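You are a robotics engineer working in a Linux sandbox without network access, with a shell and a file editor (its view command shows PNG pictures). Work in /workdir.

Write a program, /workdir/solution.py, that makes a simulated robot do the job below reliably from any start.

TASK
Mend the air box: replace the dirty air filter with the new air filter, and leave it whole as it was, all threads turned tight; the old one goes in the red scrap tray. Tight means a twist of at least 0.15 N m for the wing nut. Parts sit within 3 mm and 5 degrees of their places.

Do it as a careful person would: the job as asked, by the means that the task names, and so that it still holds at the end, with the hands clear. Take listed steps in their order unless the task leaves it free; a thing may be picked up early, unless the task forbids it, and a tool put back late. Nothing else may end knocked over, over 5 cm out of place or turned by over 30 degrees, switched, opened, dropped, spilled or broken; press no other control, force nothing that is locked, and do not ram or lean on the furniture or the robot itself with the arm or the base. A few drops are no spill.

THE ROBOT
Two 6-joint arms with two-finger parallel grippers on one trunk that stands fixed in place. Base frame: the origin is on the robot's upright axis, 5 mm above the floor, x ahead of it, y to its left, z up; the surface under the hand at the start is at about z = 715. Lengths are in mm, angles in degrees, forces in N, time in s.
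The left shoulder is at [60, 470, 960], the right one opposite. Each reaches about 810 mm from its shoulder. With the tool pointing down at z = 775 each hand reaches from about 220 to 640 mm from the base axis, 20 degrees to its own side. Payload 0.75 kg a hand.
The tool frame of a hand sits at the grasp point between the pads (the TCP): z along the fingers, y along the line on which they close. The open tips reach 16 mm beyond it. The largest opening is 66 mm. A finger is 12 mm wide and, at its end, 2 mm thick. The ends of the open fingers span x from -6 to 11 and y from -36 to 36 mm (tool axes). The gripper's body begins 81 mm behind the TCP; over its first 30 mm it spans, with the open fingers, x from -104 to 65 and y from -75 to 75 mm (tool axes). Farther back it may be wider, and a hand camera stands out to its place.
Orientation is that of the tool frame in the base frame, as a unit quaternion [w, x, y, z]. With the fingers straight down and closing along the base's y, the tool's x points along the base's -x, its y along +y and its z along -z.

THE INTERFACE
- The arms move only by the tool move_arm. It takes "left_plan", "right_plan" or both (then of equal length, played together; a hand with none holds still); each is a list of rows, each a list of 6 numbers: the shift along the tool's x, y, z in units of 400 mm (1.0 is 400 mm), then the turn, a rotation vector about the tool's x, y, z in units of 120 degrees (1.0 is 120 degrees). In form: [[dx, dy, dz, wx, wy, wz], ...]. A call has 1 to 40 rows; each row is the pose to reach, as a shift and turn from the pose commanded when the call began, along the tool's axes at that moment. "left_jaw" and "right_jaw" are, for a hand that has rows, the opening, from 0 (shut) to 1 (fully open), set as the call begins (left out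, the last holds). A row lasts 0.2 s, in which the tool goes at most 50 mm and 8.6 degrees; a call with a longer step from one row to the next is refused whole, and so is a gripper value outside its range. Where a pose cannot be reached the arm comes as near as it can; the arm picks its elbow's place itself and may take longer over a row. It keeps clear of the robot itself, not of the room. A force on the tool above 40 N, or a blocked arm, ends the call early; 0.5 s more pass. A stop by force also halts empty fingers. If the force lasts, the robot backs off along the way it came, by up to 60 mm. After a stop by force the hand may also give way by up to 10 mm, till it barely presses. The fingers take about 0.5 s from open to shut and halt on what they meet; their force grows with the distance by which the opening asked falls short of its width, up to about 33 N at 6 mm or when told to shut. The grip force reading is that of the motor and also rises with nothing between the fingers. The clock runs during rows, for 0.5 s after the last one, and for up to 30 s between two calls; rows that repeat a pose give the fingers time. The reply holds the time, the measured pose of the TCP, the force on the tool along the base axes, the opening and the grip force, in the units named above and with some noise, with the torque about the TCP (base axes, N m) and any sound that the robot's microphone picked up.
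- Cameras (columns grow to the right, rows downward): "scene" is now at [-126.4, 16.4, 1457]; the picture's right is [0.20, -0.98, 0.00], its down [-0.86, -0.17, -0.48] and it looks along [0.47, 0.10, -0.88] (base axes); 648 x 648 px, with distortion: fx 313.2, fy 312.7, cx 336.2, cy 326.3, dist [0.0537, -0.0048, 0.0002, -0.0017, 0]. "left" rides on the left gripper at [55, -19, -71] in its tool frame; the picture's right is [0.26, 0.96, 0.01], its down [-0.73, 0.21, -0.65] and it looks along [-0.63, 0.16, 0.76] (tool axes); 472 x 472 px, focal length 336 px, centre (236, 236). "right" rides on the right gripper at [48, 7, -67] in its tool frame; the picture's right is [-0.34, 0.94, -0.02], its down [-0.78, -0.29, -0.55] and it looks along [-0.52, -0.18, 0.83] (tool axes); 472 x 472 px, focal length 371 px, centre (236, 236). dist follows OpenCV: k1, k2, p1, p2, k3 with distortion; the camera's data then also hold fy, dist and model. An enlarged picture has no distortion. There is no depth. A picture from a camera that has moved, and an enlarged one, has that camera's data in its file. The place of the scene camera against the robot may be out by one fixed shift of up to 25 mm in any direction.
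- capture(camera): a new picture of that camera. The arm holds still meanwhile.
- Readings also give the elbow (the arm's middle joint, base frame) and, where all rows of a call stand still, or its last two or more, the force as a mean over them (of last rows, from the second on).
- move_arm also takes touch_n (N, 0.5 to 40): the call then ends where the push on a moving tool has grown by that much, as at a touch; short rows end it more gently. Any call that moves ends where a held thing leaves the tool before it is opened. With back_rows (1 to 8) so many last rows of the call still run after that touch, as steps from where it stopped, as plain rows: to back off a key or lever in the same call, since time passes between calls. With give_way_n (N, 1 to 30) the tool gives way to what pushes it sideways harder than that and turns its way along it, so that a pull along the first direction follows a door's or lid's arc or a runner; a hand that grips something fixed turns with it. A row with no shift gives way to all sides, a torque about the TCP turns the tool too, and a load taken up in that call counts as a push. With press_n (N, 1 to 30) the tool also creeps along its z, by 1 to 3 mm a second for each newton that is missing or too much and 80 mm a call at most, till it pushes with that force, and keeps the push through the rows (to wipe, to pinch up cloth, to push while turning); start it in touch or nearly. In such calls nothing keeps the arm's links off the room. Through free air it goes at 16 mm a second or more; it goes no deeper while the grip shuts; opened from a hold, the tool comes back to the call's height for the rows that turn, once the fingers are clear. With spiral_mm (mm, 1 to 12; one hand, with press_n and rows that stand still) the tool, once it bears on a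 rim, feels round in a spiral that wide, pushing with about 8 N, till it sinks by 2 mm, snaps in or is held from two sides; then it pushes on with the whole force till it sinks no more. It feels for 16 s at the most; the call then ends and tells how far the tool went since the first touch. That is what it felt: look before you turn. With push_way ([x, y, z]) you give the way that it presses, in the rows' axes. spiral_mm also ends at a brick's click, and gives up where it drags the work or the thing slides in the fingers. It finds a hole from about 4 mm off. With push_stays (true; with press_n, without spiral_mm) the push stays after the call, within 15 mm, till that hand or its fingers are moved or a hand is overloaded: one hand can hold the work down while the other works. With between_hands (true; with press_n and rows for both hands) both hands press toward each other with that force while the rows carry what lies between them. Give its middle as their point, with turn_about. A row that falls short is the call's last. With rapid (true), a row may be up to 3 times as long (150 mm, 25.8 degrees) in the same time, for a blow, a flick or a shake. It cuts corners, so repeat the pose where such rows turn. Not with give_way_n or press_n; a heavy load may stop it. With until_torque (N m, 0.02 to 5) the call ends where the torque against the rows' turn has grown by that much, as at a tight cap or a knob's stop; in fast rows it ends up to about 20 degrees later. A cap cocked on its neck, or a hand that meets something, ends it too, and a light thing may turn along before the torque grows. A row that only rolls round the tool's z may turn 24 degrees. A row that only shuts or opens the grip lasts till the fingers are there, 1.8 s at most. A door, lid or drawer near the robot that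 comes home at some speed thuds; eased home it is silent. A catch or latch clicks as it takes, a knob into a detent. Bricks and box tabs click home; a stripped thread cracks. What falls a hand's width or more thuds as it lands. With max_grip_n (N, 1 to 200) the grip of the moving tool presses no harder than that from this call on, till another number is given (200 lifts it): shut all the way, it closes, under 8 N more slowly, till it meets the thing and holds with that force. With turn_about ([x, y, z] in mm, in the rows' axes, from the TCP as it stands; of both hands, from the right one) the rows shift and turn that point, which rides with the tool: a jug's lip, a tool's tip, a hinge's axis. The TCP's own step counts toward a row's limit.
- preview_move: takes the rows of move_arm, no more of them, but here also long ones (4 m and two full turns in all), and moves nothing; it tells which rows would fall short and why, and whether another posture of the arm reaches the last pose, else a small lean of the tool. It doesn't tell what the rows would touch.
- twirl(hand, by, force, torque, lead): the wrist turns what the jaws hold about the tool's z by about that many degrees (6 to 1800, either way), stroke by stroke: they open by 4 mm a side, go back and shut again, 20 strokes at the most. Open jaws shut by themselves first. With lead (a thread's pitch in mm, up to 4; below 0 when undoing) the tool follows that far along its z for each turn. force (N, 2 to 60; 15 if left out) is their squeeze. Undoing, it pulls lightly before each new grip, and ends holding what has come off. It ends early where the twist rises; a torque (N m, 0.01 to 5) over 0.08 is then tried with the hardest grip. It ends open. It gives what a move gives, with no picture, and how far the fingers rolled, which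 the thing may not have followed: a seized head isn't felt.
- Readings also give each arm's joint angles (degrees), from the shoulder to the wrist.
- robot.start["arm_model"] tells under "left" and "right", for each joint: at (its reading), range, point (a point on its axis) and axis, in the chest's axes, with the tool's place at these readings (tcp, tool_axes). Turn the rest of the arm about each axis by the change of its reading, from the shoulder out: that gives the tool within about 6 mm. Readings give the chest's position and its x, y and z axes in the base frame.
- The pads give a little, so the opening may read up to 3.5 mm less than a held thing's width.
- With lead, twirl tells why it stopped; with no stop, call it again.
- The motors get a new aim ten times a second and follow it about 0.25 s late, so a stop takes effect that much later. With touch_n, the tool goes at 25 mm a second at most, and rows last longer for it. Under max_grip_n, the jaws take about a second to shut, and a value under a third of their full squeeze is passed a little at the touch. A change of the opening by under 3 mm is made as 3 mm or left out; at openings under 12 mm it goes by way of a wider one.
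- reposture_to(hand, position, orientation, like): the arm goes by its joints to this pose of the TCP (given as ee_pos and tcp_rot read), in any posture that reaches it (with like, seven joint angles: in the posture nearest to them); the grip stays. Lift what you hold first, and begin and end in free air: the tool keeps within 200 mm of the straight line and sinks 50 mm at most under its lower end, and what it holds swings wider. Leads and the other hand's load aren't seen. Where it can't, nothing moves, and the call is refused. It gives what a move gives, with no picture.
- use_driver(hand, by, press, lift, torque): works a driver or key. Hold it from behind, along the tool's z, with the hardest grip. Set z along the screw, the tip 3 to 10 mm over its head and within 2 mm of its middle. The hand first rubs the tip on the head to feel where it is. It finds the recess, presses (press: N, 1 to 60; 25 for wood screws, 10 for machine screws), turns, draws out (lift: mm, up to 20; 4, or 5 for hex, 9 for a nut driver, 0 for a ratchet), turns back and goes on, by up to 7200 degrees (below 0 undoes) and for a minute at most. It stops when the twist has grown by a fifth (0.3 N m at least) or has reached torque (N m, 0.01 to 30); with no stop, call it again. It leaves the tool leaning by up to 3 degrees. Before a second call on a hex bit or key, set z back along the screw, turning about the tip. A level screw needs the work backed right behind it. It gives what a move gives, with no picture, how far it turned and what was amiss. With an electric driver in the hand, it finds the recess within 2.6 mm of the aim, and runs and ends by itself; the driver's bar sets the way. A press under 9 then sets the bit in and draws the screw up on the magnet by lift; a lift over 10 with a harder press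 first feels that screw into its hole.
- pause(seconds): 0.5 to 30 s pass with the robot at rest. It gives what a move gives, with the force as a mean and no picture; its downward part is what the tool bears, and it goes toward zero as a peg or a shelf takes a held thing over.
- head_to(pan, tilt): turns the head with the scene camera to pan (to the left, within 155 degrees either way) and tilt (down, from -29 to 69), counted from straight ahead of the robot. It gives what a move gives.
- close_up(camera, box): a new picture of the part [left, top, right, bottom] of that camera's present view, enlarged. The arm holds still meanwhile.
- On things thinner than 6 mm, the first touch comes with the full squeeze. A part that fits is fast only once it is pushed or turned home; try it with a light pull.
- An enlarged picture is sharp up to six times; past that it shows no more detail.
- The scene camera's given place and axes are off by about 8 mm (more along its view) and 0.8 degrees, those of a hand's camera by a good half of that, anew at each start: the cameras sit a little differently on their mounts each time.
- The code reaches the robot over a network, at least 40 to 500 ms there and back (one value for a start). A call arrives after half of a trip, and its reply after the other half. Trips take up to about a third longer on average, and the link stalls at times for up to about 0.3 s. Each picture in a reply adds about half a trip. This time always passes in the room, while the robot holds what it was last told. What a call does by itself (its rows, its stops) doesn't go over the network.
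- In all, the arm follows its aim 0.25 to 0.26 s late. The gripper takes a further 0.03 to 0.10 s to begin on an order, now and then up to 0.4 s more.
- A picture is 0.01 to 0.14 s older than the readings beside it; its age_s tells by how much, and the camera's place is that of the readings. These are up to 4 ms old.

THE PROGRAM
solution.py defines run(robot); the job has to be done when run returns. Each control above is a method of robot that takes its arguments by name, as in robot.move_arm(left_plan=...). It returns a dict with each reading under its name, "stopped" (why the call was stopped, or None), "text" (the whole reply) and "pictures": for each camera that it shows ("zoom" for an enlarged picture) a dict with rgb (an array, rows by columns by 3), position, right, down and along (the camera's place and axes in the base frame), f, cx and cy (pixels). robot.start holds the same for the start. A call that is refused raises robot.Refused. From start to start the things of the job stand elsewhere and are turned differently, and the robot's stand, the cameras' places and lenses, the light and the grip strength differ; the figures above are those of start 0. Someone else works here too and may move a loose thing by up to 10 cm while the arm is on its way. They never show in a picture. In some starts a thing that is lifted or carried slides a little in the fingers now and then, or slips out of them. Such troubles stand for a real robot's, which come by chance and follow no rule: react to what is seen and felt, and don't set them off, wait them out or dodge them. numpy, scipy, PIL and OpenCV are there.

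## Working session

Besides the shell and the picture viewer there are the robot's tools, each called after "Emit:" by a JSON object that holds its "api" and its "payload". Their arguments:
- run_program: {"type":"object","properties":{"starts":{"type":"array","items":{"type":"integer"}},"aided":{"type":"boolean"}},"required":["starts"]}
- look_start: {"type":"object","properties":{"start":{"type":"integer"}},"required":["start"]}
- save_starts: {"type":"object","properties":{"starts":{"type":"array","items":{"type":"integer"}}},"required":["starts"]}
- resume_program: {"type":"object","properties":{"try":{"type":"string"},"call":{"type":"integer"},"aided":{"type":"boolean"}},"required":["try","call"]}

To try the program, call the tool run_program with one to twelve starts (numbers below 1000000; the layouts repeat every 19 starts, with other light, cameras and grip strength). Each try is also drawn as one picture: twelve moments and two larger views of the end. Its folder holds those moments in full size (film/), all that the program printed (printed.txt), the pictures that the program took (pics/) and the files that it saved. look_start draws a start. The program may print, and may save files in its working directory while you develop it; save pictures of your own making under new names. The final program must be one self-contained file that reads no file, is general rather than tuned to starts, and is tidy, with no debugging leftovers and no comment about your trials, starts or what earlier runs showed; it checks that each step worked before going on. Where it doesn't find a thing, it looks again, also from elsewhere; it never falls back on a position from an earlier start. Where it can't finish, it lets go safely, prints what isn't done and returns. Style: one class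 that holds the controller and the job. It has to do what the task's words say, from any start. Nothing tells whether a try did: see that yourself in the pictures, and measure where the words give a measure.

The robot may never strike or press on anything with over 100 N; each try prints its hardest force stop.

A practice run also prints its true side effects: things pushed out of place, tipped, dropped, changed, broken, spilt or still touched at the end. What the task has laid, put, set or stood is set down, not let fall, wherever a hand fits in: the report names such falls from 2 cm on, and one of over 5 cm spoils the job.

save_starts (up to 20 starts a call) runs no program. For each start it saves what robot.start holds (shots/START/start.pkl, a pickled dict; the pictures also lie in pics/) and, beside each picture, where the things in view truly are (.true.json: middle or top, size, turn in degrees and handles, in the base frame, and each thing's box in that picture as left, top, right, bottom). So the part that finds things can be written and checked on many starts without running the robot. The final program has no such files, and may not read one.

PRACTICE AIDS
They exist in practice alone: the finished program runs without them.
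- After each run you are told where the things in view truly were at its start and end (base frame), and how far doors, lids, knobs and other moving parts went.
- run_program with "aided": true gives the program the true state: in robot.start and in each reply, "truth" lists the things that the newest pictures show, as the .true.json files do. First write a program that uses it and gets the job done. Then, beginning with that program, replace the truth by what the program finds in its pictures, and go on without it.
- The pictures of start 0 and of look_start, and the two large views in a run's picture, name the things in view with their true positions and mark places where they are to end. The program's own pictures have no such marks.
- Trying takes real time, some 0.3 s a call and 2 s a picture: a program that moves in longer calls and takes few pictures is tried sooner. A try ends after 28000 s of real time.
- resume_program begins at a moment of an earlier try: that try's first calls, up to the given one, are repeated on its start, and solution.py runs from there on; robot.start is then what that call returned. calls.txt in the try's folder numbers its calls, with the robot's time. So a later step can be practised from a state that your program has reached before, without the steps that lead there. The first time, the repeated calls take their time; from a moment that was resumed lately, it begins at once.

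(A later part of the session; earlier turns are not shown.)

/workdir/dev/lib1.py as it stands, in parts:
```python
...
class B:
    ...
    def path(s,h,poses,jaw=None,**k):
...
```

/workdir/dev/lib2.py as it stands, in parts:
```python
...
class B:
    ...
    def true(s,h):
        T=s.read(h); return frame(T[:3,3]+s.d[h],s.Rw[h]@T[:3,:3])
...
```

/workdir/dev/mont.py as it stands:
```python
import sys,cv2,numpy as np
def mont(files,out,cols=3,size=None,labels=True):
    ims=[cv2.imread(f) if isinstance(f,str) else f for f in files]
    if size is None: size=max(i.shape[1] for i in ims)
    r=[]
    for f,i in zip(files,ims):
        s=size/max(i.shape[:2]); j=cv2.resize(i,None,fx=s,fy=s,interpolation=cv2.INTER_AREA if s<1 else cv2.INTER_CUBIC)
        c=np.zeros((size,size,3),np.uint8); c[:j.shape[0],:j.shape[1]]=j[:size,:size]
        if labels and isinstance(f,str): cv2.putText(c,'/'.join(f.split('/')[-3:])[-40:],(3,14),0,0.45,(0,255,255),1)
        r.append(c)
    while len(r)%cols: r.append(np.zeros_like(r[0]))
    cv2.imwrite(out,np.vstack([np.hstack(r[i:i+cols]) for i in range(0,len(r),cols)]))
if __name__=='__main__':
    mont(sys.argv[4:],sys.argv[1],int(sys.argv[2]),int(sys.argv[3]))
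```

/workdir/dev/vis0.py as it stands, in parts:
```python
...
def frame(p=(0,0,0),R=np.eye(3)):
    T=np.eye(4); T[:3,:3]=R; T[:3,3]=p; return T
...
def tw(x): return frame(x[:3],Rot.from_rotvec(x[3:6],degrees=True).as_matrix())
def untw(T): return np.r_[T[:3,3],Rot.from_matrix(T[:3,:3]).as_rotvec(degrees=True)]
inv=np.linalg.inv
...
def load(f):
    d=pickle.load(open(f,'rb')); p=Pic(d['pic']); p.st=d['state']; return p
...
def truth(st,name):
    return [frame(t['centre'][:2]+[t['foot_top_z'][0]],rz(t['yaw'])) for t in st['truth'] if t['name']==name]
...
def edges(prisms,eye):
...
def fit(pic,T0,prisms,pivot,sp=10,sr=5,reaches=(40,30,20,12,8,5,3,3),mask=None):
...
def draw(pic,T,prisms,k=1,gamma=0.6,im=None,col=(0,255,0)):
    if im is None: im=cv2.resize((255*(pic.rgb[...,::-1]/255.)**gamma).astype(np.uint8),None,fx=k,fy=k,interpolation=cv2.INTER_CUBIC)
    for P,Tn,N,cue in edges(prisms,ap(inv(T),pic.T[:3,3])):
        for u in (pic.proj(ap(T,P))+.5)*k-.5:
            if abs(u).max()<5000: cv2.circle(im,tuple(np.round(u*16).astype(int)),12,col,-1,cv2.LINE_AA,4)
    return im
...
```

Emit:
{"api": "resume_program", "payload": {"try": "010_start3", "call": 128, "aided": true}}

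```text
start 3: the program ran to its end; ended at 487 s after 170 calls; force stops 0; side effects: none; picture: runs/011_start3/film.png
truly, at the start (base frame, mm): black air box middle [385.0, 147.0, 760.0], turned -157.0 degrees; new air filter middle [422.0, -179.0, 743.0], turned -84.0 degrees; grey air box cover middle [385.0, 147.0, 788.0], turned -157.0 degrees; wing nut middle [444.0, 172.0, 803.0], turned -157.0 degrees; wing nut middle [326.0, 123.0, 803.0], turned -157.0 degrees; scrap top [309.0, 381.0, 719.0], turned -64.0 degrees; valve spring middle [499.0, -22.0, 734.0], turned -113.0 degrees; red scrap tray middle [309.0, 381.0, 732.0], turned -64.0 degrees; air box leaflet middle [506.0, 527.0, 848.0], turned -86.0 degrees; T-handle scraper middle [738.0, 370.0, 909.0], turned 167.0 degrees; cream-handled pick middle [736.0, 343.0, 908.0], turned -15.0 degrees; small rag middle [726.0, 40.0, 892.0], its own corners [[663.0, 66.0, 885.0], [689.0, -6.0, 872.0], [788.0, 14.0, 904.0], [764.0, 91.0, 896.0]], 79% lying open; narrow oily rag middle [738.0, 140.0, 896.0], its own corners [[663.0, 125.0, 882.0], [738.0, 63.0, 890.0], [807.0, 152.0, 916.0], [730.0, 213.0, 910.0]], 76% lying open; cylinder head middle [778.0, 499.0, 954.0], turned -100.0 degrees
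truly, at the end (base frame, mm): black air box middle [385.0, 153.0, 760.0], turned -155.0 degrees; new air filter middle [422.0, -179.0, 743.0], turned -84.0 degrees; grey air box cover middle [326.0, -12.0, 748.0], turned -155.0 degrees; wing nut middle [333.0, 266.0, 723.0], turned -167.0 degrees; wing nut middle [294.0, 238.0, 723.0], turned 91.0 degrees; dirty air filter middle [309.0, 388.0, 747.0], turned -87.0 degrees; scrap top [309.0, 381.0, 719.0], turned -64.0 degrees; red scrap tray middle [309.0, 381.0, 732.0], turned -64.0 degrees; valve spring middle [499.0, -22.0, 734.0], turned -113.0 degrees; yellow cloth middle [315.0, -414.0, 732.0], its own corners [[253.0, -357.0, 716.0], [298.0, -444.0, 716.0], [411.0, -488.0, 716.0], [424.0, -376.0, 724.0]], 24% lying open; T-handle scraper middle [738.0, 370.0, 909.0], turned 167.0 degrees; narrow oily rag middle [738.0, 140.0, 896.0], its own corners [[663.0, 125.0, 882.0], [738.0, 63.0, 890.0], [807.0, 152.0, 916.0], [730.0, 213.0, 910.0]], 76% lying open; air box leaflet middle [506.0, 527.0, 848.0], turned -86.0 degrees; cream-handled pick middle [736.0, 343.0, 908.0], turned -15.0 degrees; small rag middle [726.0, 40.0, 892.0], its own corners [[663.0, 66.0, 885.0], [689.0, -6.0, 872.0], [788.0, 14.0, 904.0], [764.0, 91.0, 896.0]], 79% lying open; blue tray middle [543.0, -435.0, 729.0], turned -86.0 degrees
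```

```bash
cd /workdir/runs/011_start3; ls *.png | tr '\n' ' '; cut -c1-330 log.txt; python3 ../../dev/mont.py /workdir/dev/m1.png 3 472 *_open.png *_old.png *_cover.png
```

```text
00_cal.png 01_look.png 02_look.png 03_look.png 04_turned.png 05_look.png 06_turned.png 07_look.png 08_turned.png 09_turned.png 10_look.png 11_turned.png 12_turned.png 13_parked.png 14_look.png 15_look.png 16_cover.png 17_cover.png 18_cover.png 19_open.png 20_open.png 21_old.png 22_old.png 23_empty.png 24_tray.png 25_empty.png 26_empty.png 27_empty.png 28_empty.png film.png mount [-7.97  3.19  7.28] 0.7972972972972973
01_look d [-0.39 -2.05  2.63] [-2.23  0.26  2.51] q 0.69 157
02_look d [-0.37 -2.83  2.19] [-2.89  1.48  3.19] q 0.62 113
03_look d [-0.39 -2.7   2.04] [-2.71  1.57  3.14] q 0.60 83
0 [([445.0, 174.0, 804.0], 22.0, 0), ([294.0, 238.0, 723.0], 91.0, 0)] t 223.9 [-0.   1.7 19.3] q6 148.3 F [7.9, -7.2, -3.5] T -0.01 o 29.4 26.4 settle 1.4 2.2 1.0
05_look d [ 0.52 -4.33  1.62] [-2.64  1.53  2.88] q 0.57 81
4 [([445.0, 175.0, 806.0], 20.0, 0), ([294.0, 238.0, 723.0], 91.0, 0)] t 258.5 [-0.5  2.4 21.7] q6 149.0 F [6.8, -5.9, -0.1] T -0.02 o 29.6 26.3 settle 2.3 0.8
07_look d [ 1.24 -6.52  1.47] [-2.73  1.46  2.26] q 0.54 79
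8 [([444.0, 176.0, 808.0], 17.0, 0), ([294.0, 238.0, 723.0], 91.0, 0)] t 300.8 [-0.2  2.9 24.7] q6 149.3 F [0.3, -0.6, 0.0] T 0.01 o 29.4 26.3 settle 3.3 1.3 1.8 0.8
11 [([443.0, 179.0, 809.0], -166.0, 0), ([294.0, 238.0, 723.0], 91.0, 0)] t 326.3 [-1.  -3.  26.3] q6 149.3 F [2.0, 0.3, 3.9] T -0.1 o 29.4 26.3 settle 1.1 1.1
10_look d [ 1.95 -9.6   1.22] [-2.76  1.38  1.22] q 0.56 78
12 [([443.0, 180.0, 810.0], 14.0, 2), ([294.0, 238.0, 723.0], 91.0, 0)] t 336.0 [-0.   2.1 26.3] q6 149.8 F [6.0, -4.7, 0.0] T 0.05 o 29.4 25.7 settle 3.5 0.9
13 [([443.0, 180.0, 810.0], -169.0, 2), ([294.0, 238.0, 723.0], 91.0, 0)] t 345.7 [ 0.4  2.8 27.1] q6 150.0 F [-0.5, -1.6, -0.6] T -0.04 o 29.2 26.4 settle 1.7 0.5
30 t 356.8 [ 0.6 -0.7 30.3] q6 155.5 F [-7.0, 4.6, 5.2] T 0.08 o 29.2 26.1 settle
26 t 358.6 [-0.8  0.4 25.9] q6 155.5 F [0.9, -1.2, 3.9] T 0.08 o 29.2 26.2 settle
22 t 360.4 [ 0.7  0.  22.8] q6 155.2 F [-7.3, 4.7, 5.3] T -0.02 o 29.2 25.7 settle
18 t 362.2 [ 1.2 -0.3 20.9] q6 155.6 F [-3.0, 3.3, 11.5] T 0.08 o 29.2 25.9 settle
[([333.0, 266.0, 723.0], -167.0, 0), ([294.0, 238.0, 723.0], 91.0, 0)]
SAVE nutsoff call 107
14_look d [ 0.89 -4.29  0.73] [-2.55  0.48  0.47] q 0.67 138
15_look d [ 0.59 -3.93  1.35] [-3.01  0.32  0.27] q 0.70 161
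grip t 386.4 [-4.8 -1.3 19.4] q6 67.8 F [-0.4, -1.4, 0.3] T -0.08 o 29.4 25.9 settle 1.3 1.7 0.9 0.9 0.7 0.5
30 t 388.7 [-4.1 -0.9 27.8] q6 67.8 F [-0.7, 1.5, -8.5] T -0.07 o 29.4 25.6 settle
50 t 391.1 [-4.3 -0.8 47.2] q6 67.8 F [-1.1, 0.3, -8.3] T -0.08 o 29.4 26.3 settle
90 t 394.5 [-3.9 -1.5 87.6] q6 67.4 F [-0.4, 0.4, -8.7] T -0.03 o 29.4 26.2 settle
[([384.0, 152.0, 856.0], -156.0, 0)]
 t 401.0 [-4.4  0.1 89.9] q6 67.4 F [-8.6, 7.5, -2.3] T -0.01 o 29.4 26.5 settle 2.9 1.3 1.3 1.3 0.2
[[ 0.04 -0.    0.23 -0.01  0.1   0.06]
 [ 0.06 -0.26  0.18 -0.15 -0.19  0.04]]
70 t 408.8 [-1.3  2.9 66.8] q6 84.3 F [-4.7, 6.8, 2.6] T -0.03 o 29.4 26.1 settle
66 t 410.4 [-0.5  1.  65. ] q6 84.3 F [-7.6, 15.2, 1.7] T -0.01 o 29.4 25.9 settle
62 t 412.0 [-0.7  1.6 60.6] q6 84.4 F [-5.2, 9.3, 1.9] T -0.06 o 29.4 26.3 settle
58 t 413.6 [-0.4  1.4 58.5] q6 84.5 F [5.5, -9.9, 9.0] T 0.06 o 29.4 25.8 settle
54 t 415.4 [ 0.7 -0.5 58.1] q6 84.5 F [-6.8, 13.2, 6.1] T 0.02 o 29.4 26.5 settle
SAVE open call 137
[{'name': 'dirty air filter', 'centre': [385.0, 152.0, 757.0], 'size': [91.0, 47.0, 56.0], 'yaw': -155.0, 'tilt': 0, 'foot_top_z': [729.0, 785.0]}]
grip t 436.0 [  0.   -0.5 -17.8] q6 68.8 F [-2.2, 1.4, 3.3] T 0.02 o 46.2 25.7 settle 1.3 1.7 1.4 0.5
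-10 t 437.6 [ 0.3  0.5 -8.9] q6 68.8 F [1.6, -1.7, -7.4] T -0.02 o 46.2 25.9 settle
0 t 439.4 [-0.4  0.1 -0.6] q6 68.5 F [-0.6, -0.4, -7.5] T -0.02 o 46.2 25.9 settle
50 t 443.2 [ 0.2 -0.1 48.7] q6 68.3 F [-1.1, 1.7, -8.0] T 0.01 o 46.2 25.8 settle
66 t 454.9 [ 0.6 -0.1 67.2] q6 116.3 F [3.4, -1.9, 4.6] T 0.05 o 46.2 25.9 settle
62 t 456.6 [ 0.8 -0.1 63.8] q6 116.7 F [3.3, -1.1, 4.3] T 0.06 o 46.2 25.9 settle
58 t 458.4 [ 0.8 -0.2 59. ] q6 116.9 F [3.5, -0.8, 4.8] T 0.09 o 46.2 25.7 settle
54 t 460.3 [ 1.1 -0.2 55.5] q6 117.1 F [2.8, -1.2, 4.7] T 0.1 o 46.2 25.8 settle
50 t 462.1 [ 1.4  0.9 53.6] q6 116.0 F [1.4, 0.9, 17.5] T -0.11 o 46.2 25.9 settle
```

View /workdir/dev/m1.png

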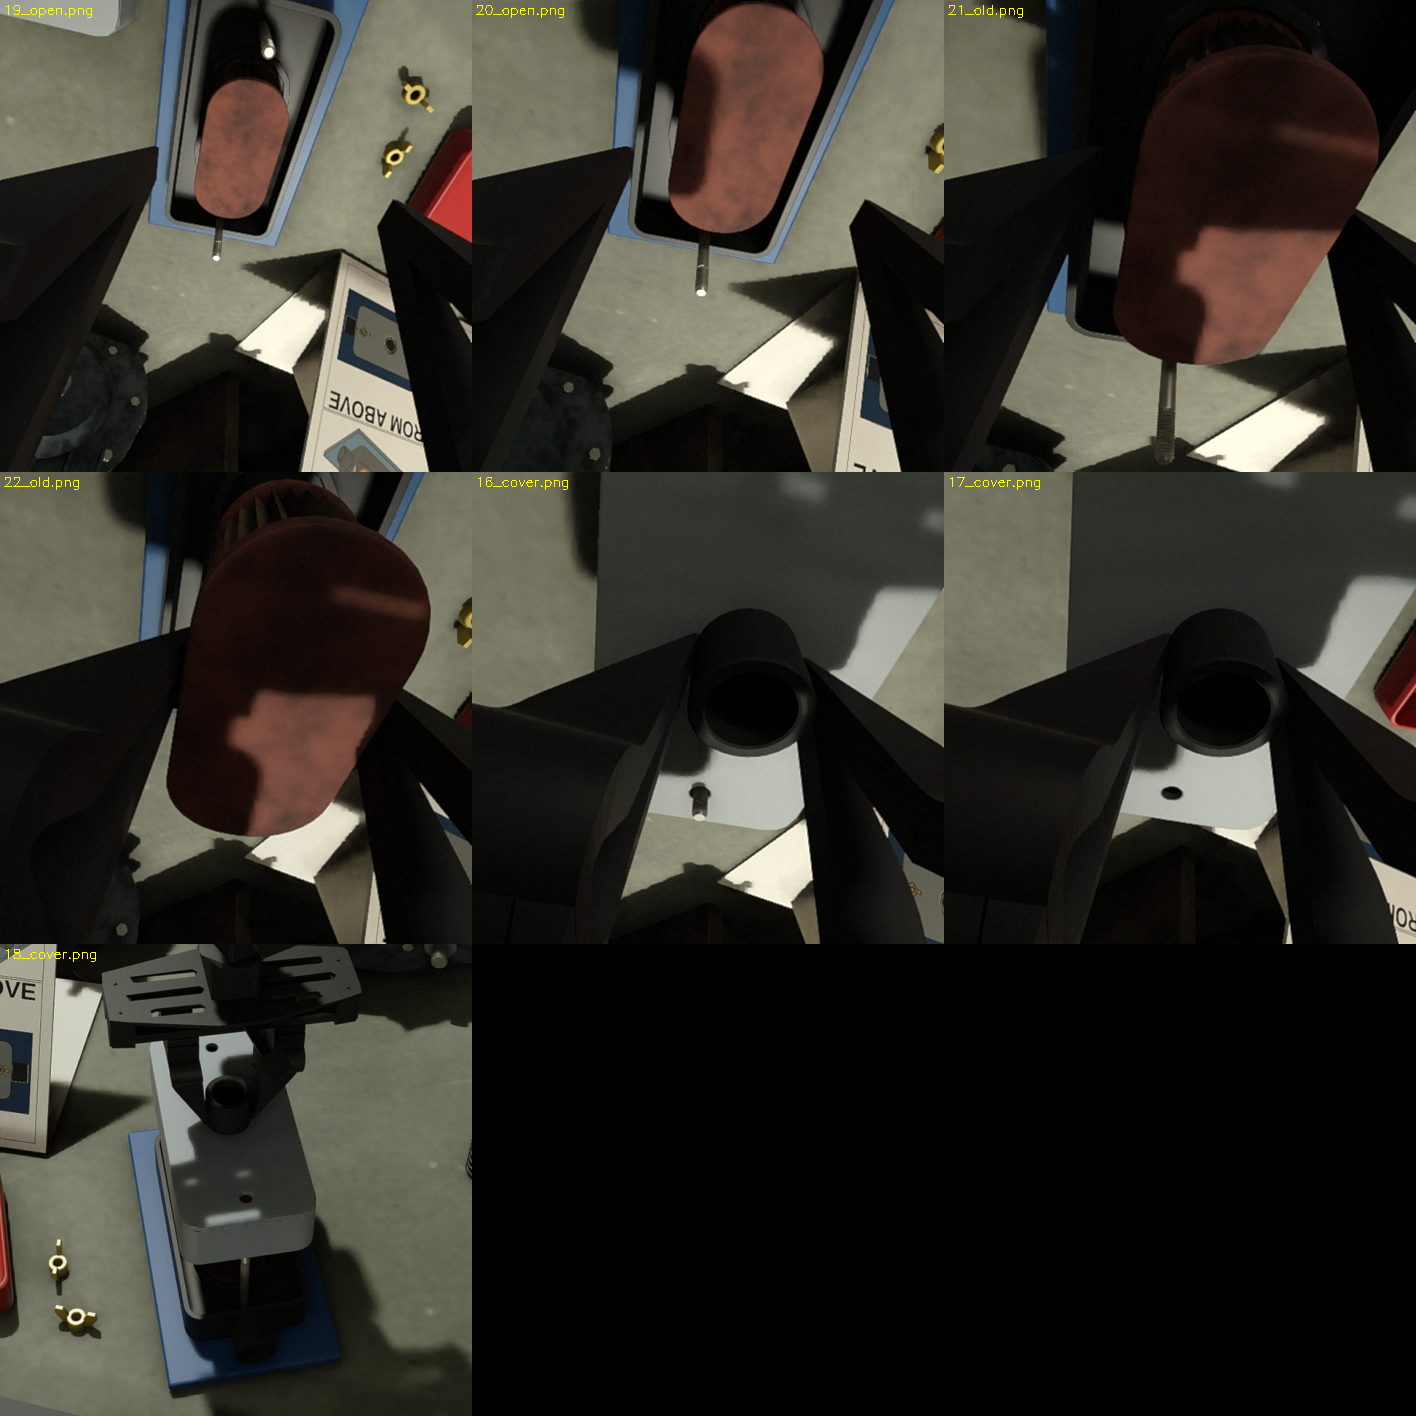

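```bash
cd /workdir/runs/011_start3; python3 - <<'E'
import cv2,numpy as np,sys
sys.path.insert(0,'/workdir/dev')
from mont import mont
fs=['23_empty','25_empty','26_empty','27_empty','28_empty','24_tray']
for f in fs:
    im=cv2.imread(f+'.png'); cv2.imwrite('/tmp/'+f+'.png',(255*(im/255.)**.55).astype(np.uint8))
mont(['/tmp/'+f+'.png' for f in fs],'/workdir/dev/m1.png',3,600)
E
```

```text
(no output)
```

View /workdir/dev/m1.png

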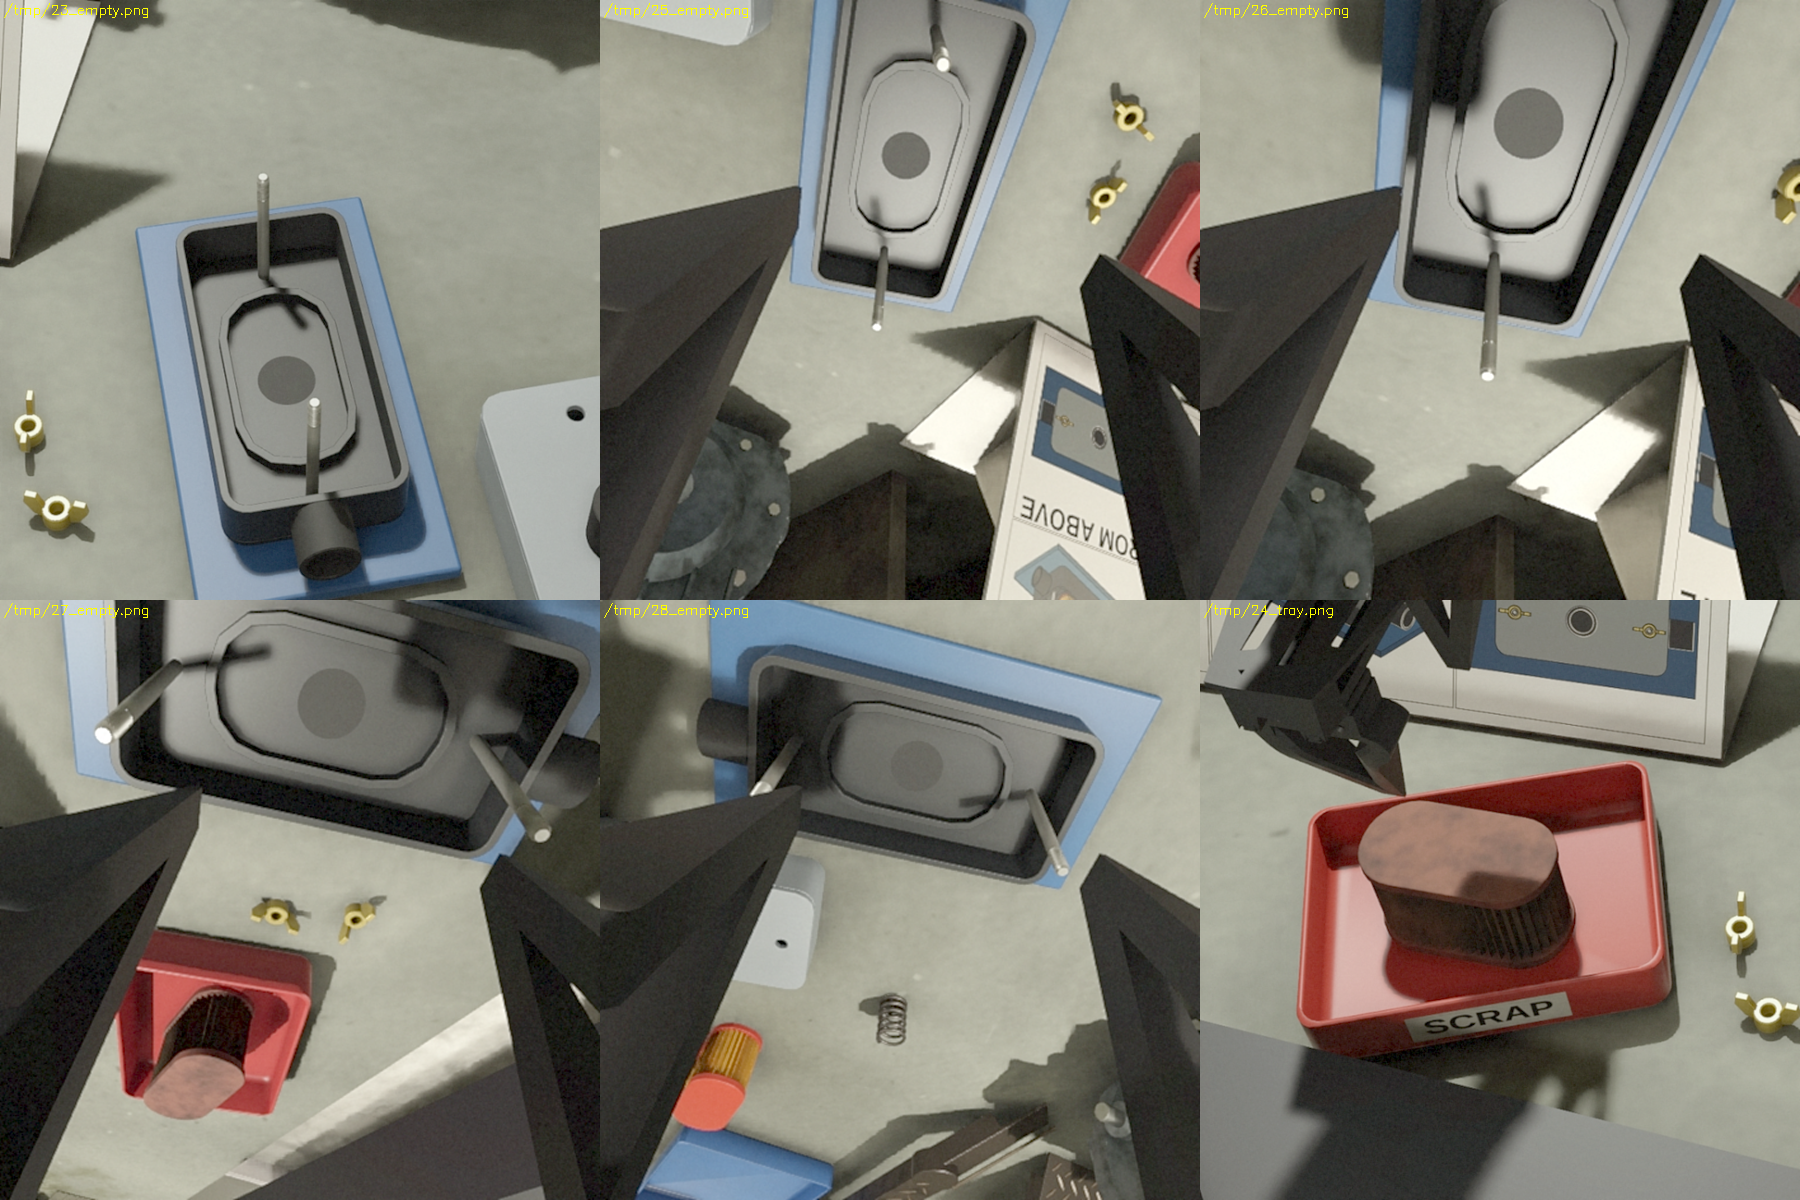

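```bash
cd /workdir/runs/011_start3; cat > /workdir/dev/t6.py <<'E'
import sys; sys.path.insert(0,'/workdir/dev')
from vis0 import *
from mont import mont
np.set_printoptions(precision=2,suppress=True,linewidth=200)
M=[(110,60,1,0,8,(0,0),'blue','sil'),(82,43,14,8,40,(0,0),None,'top')]
D=[(110,60,1,0,8,(0,0),'blue','sil'),(82,43,14,39.9,40,(0,0),'light','top'),(79,40,11,39.9,40,(0,0),'light','top'),(47,25,25,18.9,19,(0,0),'light','top'),(3,3,3,90.9,91,(64,0),'light','top'),(3,3,3,90.9,91,(-64,0),'light','top')]
def DD(eye):
    out=[]
    for d in D: out+=edges([d],eye)
    return out
fs=[]
for f in ['23_empty','25_empty','27_empty','28_empty']:
    p=load(f+'.pkl'); T0=truth(p.st,'black air box')[0] if f=='23_empty' else p.st['box']
    rng=np.random.default_rng(0); C=frame(T0[:3,3])
    c=[fit(p,C@tw(rng.normal(size=6)*[5,5,5,1,1,1]*(i>0))@inv(C)@T0,M,T0[:3,3],10,1.5) for i in range(6)]
    T,q,n=max(c,key=lambda x:x[1]*x[2]); print(f,untw(inv(T0)@T),q,n)
    cv2.imwrite('/tmp/'+f+'.png',draw(p,T,DD,k=2)); fs.append('/tmp/'+f+'.png')
mont(fs,'/workdir/dev/m1.png',2,900)
E
python3 /workdir/dev/t6.py
```

```text
23_empty [-8.08 -4.27 -0.34 -0.5   0.14  0.28] 1.0 200
25_empty [-2.13  2.81  0.89  0.22  0.64  0.09] 0.9814814814814815 162
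27_empty [-2.1   4.02  1.12  0.65 -0.55  0.07] 0.7580645161290323 62
28_empty [-3.73 -0.72  1.41  0.22 -0.02 -0.24] 0.8716216216216216 148
```

View /workdir/dev/m1.png

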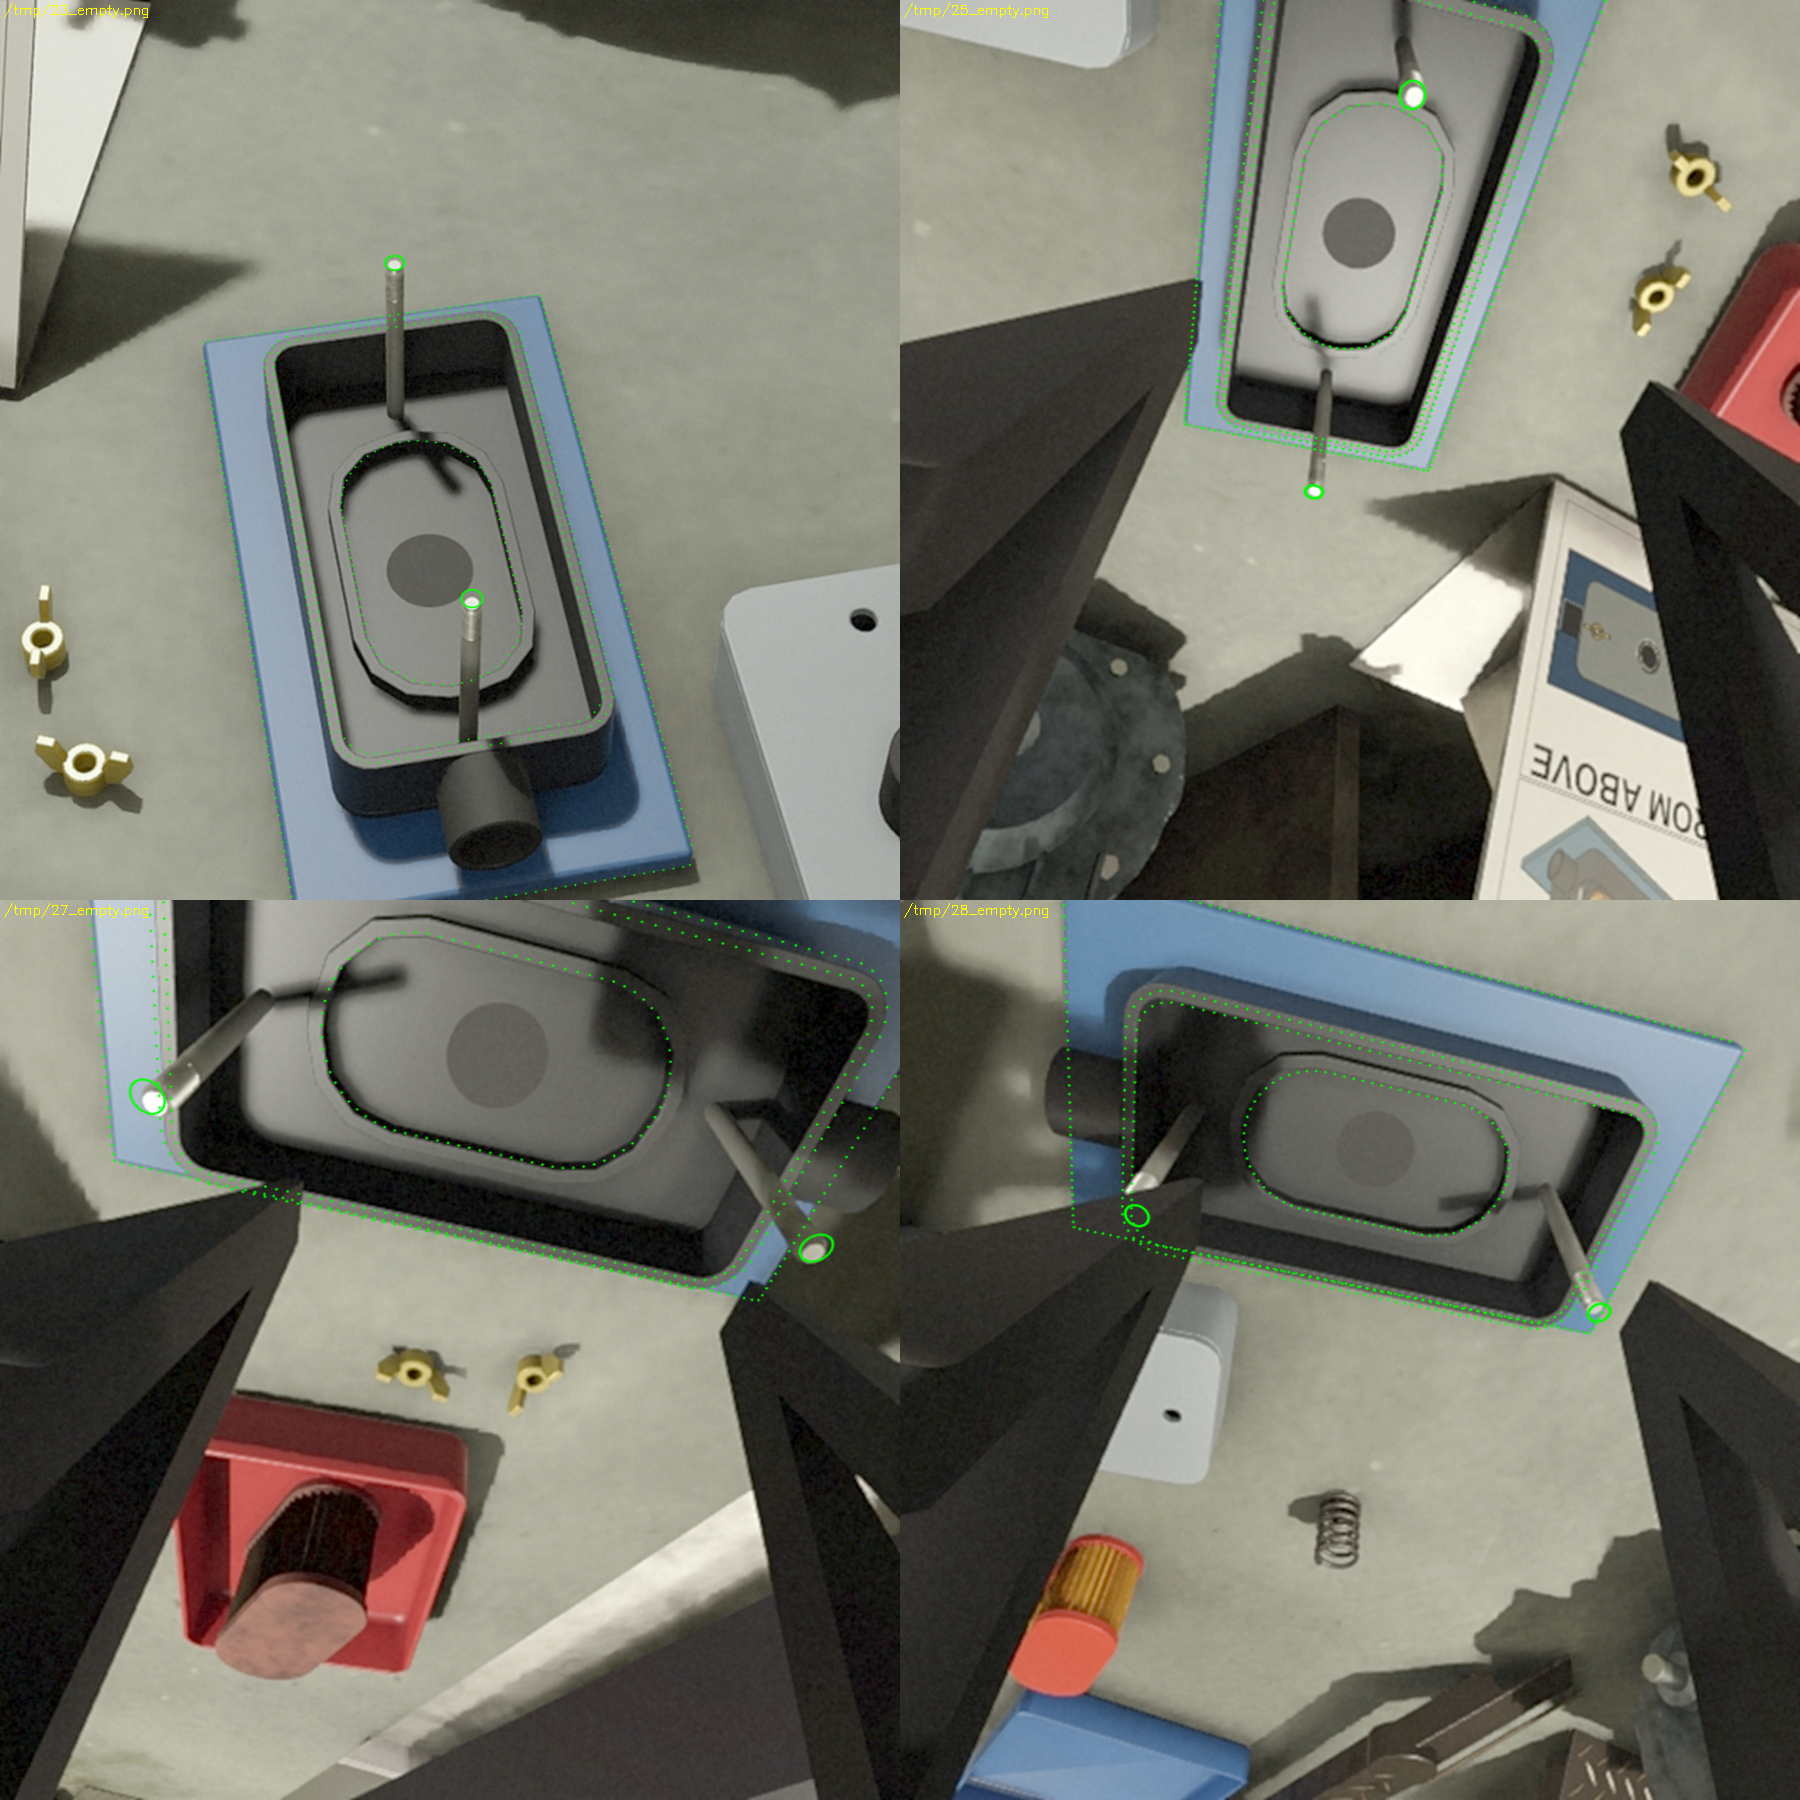

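```bash
cd /workdir/runs; python3 - <<'E'
import cv2,numpy as np,sys,pickle
sys.path.insert(0,'/workdir/dev')
from mont import mont
def g(f,box=None,n=''):
    im=pickle.load(open(f+'.pkl','rb'))['pic']['rgb'][...,::-1]; print(f,im.shape)
    if box: im=im[box[1]:box[1]+box[2],box[0]:box[0]+box[2]]
    o='/tmp/'+f.replace('/','_')+n+'.png'; cv2.imwrite(o,cv2.resize((255*(im/255.)**.6).astype(np.uint8),(500,500),interpolation=cv2.INTER_CUBIC)); return o
fs=[g('011_start3/02_look'),g('011_start3/03_look'),g('011_start3/12_turned'),g('011_start3/13_parked'),g('011_start3/12_turned',(180,110,180),'b'),g('011_start3/18_cover',(40,400,160),'b')]
mont(fs,'/workdir/dev/m1.png',3,500)
E
cd /workdir; python3 - <<'E'
import json,numpy as np
for s in range(19):
    t=json.load(open(f'shots/{s}/pics/000_scene.true.json'))
    t=t if isinstance(t,list) else t.get('things',t)
    if s==0: print(t[0])
    o=''
    for n,sh in (('black air box',470),('new air filter',-470),('red scrap tray',470)):
        for x in t:
            if x['name']==n:
                c=x.get('centre') or x.get('middle'); y=x.get('yaw',x.get('turn')); d=np.array(c[:2])-[60,sh]
                o+=f" | {c[0]:.0f},{c[1]:.0f} yaw {y:.0f} r {np.hypot(*d):.0f} rel {(y-np.degrees(np.arctan2(d[1],d[0]))+90)%180-90:.0f}"
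    print(s,o)
E
```

```text
011_start3/02_look (472, 472, 3)
011_start3/03_look (472, 472, 3)
011_start3/12_turned (472, 472, 3)
011_start3/13_parked (472, 472, 3)
011_start3/12_turned (472, 472, 3)
011_start3/18_cover (648, 648, 3)
{'name': 'black air box', 'centre': [345.0, -10.0, 760.0], 'size': [220.0, 120.0, 91.0], 'yaw': -141.0, 'tilt': 0, 'foot_top_z': [715.0, 806.0], 'box': [340, 273, 420, 348]}
0  | 345,-10 yaw -141 r 558 rel -82 | 418,-227 yaw -90 r 433 rel 56 | 348,317 yaw -90 r 326 rel -62
1  | 361,21 yaw -152 r 541 rel 84 | 344,-201 yaw 112 r 391 rel 69 | 340,258 yaw -91 r 351 rel -54
2  | 277,-25 yaw -94 r 540 rel -28 | 411,-217 yaw 124 r 433 rel 88 | 306,224 yaw -91 r 348 rel -46
3  | 385,147 yaw -157 r 458 rel 68 | 422,-179 yaw -84 r 464 rel 57 | 309,381 yaw -64 r 264 rel -44
4  | 404,36 yaw -160 r 554 rel 72 | 416,-225 yaw 11 r 432 rel -24 | 347,324 yaw -66 r 322 rel -39
5  | 418,-56 yaw -145 r 636 rel -89 | 367,-282 yaw 12 r 360 rel -19 | 554,280 yaw -83 r 529 rel -62
6  | 286,-2 yaw -97 r 523 rel -33 | 489,-265 yaw -78 r 475 rel 76 | 307,310 yaw -92 r 294 rel -59
7  | 461,10 yaw -176 r 610 rel 53 | 437,-312 yaw -14 r 409 rel -37 | 671,255 yaw -103 r 648 rel -84
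8  | 294,41 yaw -90 r 489 rel -29 | 468,-157 yaw 173 r 514 rel -44 | 288,320 yaw -80 r 273 rel -47
9  | 382,104 yaw -101 r 487 rel -52 | 574,-206 yaw -7 r 578 rel -34 | 382,321 yaw -103 r 355 rel -78
10  | 442,124 yaw -52 r 515 rel -10 | 489,-132 yaw 36 r 546 rel -2 | 304,337 yaw -86 r 278 rel -57
11  | 432,-178 yaw -102 r 747 rel -42 | 372,-407 yaw 97 r 318 rel 86 | 442,89 yaw -100 r 540 rel -55
12  | 472,-32 yaw -36 r 649 rel 15 | 598,-306 yaw -180 r 562 rel -17 | 364,243 yaw -66 r 379 rel -29
13  | 454,52 yaw -42 r 574 rel 5 | 596,-162 yaw 98 r 618 rel 68 | 332,341 yaw -73 r 301 rel -48
14  | 383,-7 yaw -93 r 576 rel -37 | 486,-223 yaw 29 r 492 rel -1 | 389,236 yaw -64 r 404 rel -29
15  | 461,-17 yaw -118 r 631 rel -67 | 487,-219 yaw 39 r 495 rel 9 | 332,237 yaw -126 r 358 rel -85
16  | 429,88 yaw -79 r 531 rel -33 | 618,-152 yaw -78 r 642 rel 72 | 421,428 yaw -107 r 363 rel 80
17  | 415,191 yaw -93 r 452 rel -55 | 462,-64 yaw -128 r 571 rel 7 | 316,448 yaw -77 r 257 rel -72
18  | 526,115 yaw -42 r 586 rel -5 | 401,-171 yaw 116 r 454 rel 75 | 367,386 yaw -99 r 318 rel -84
```

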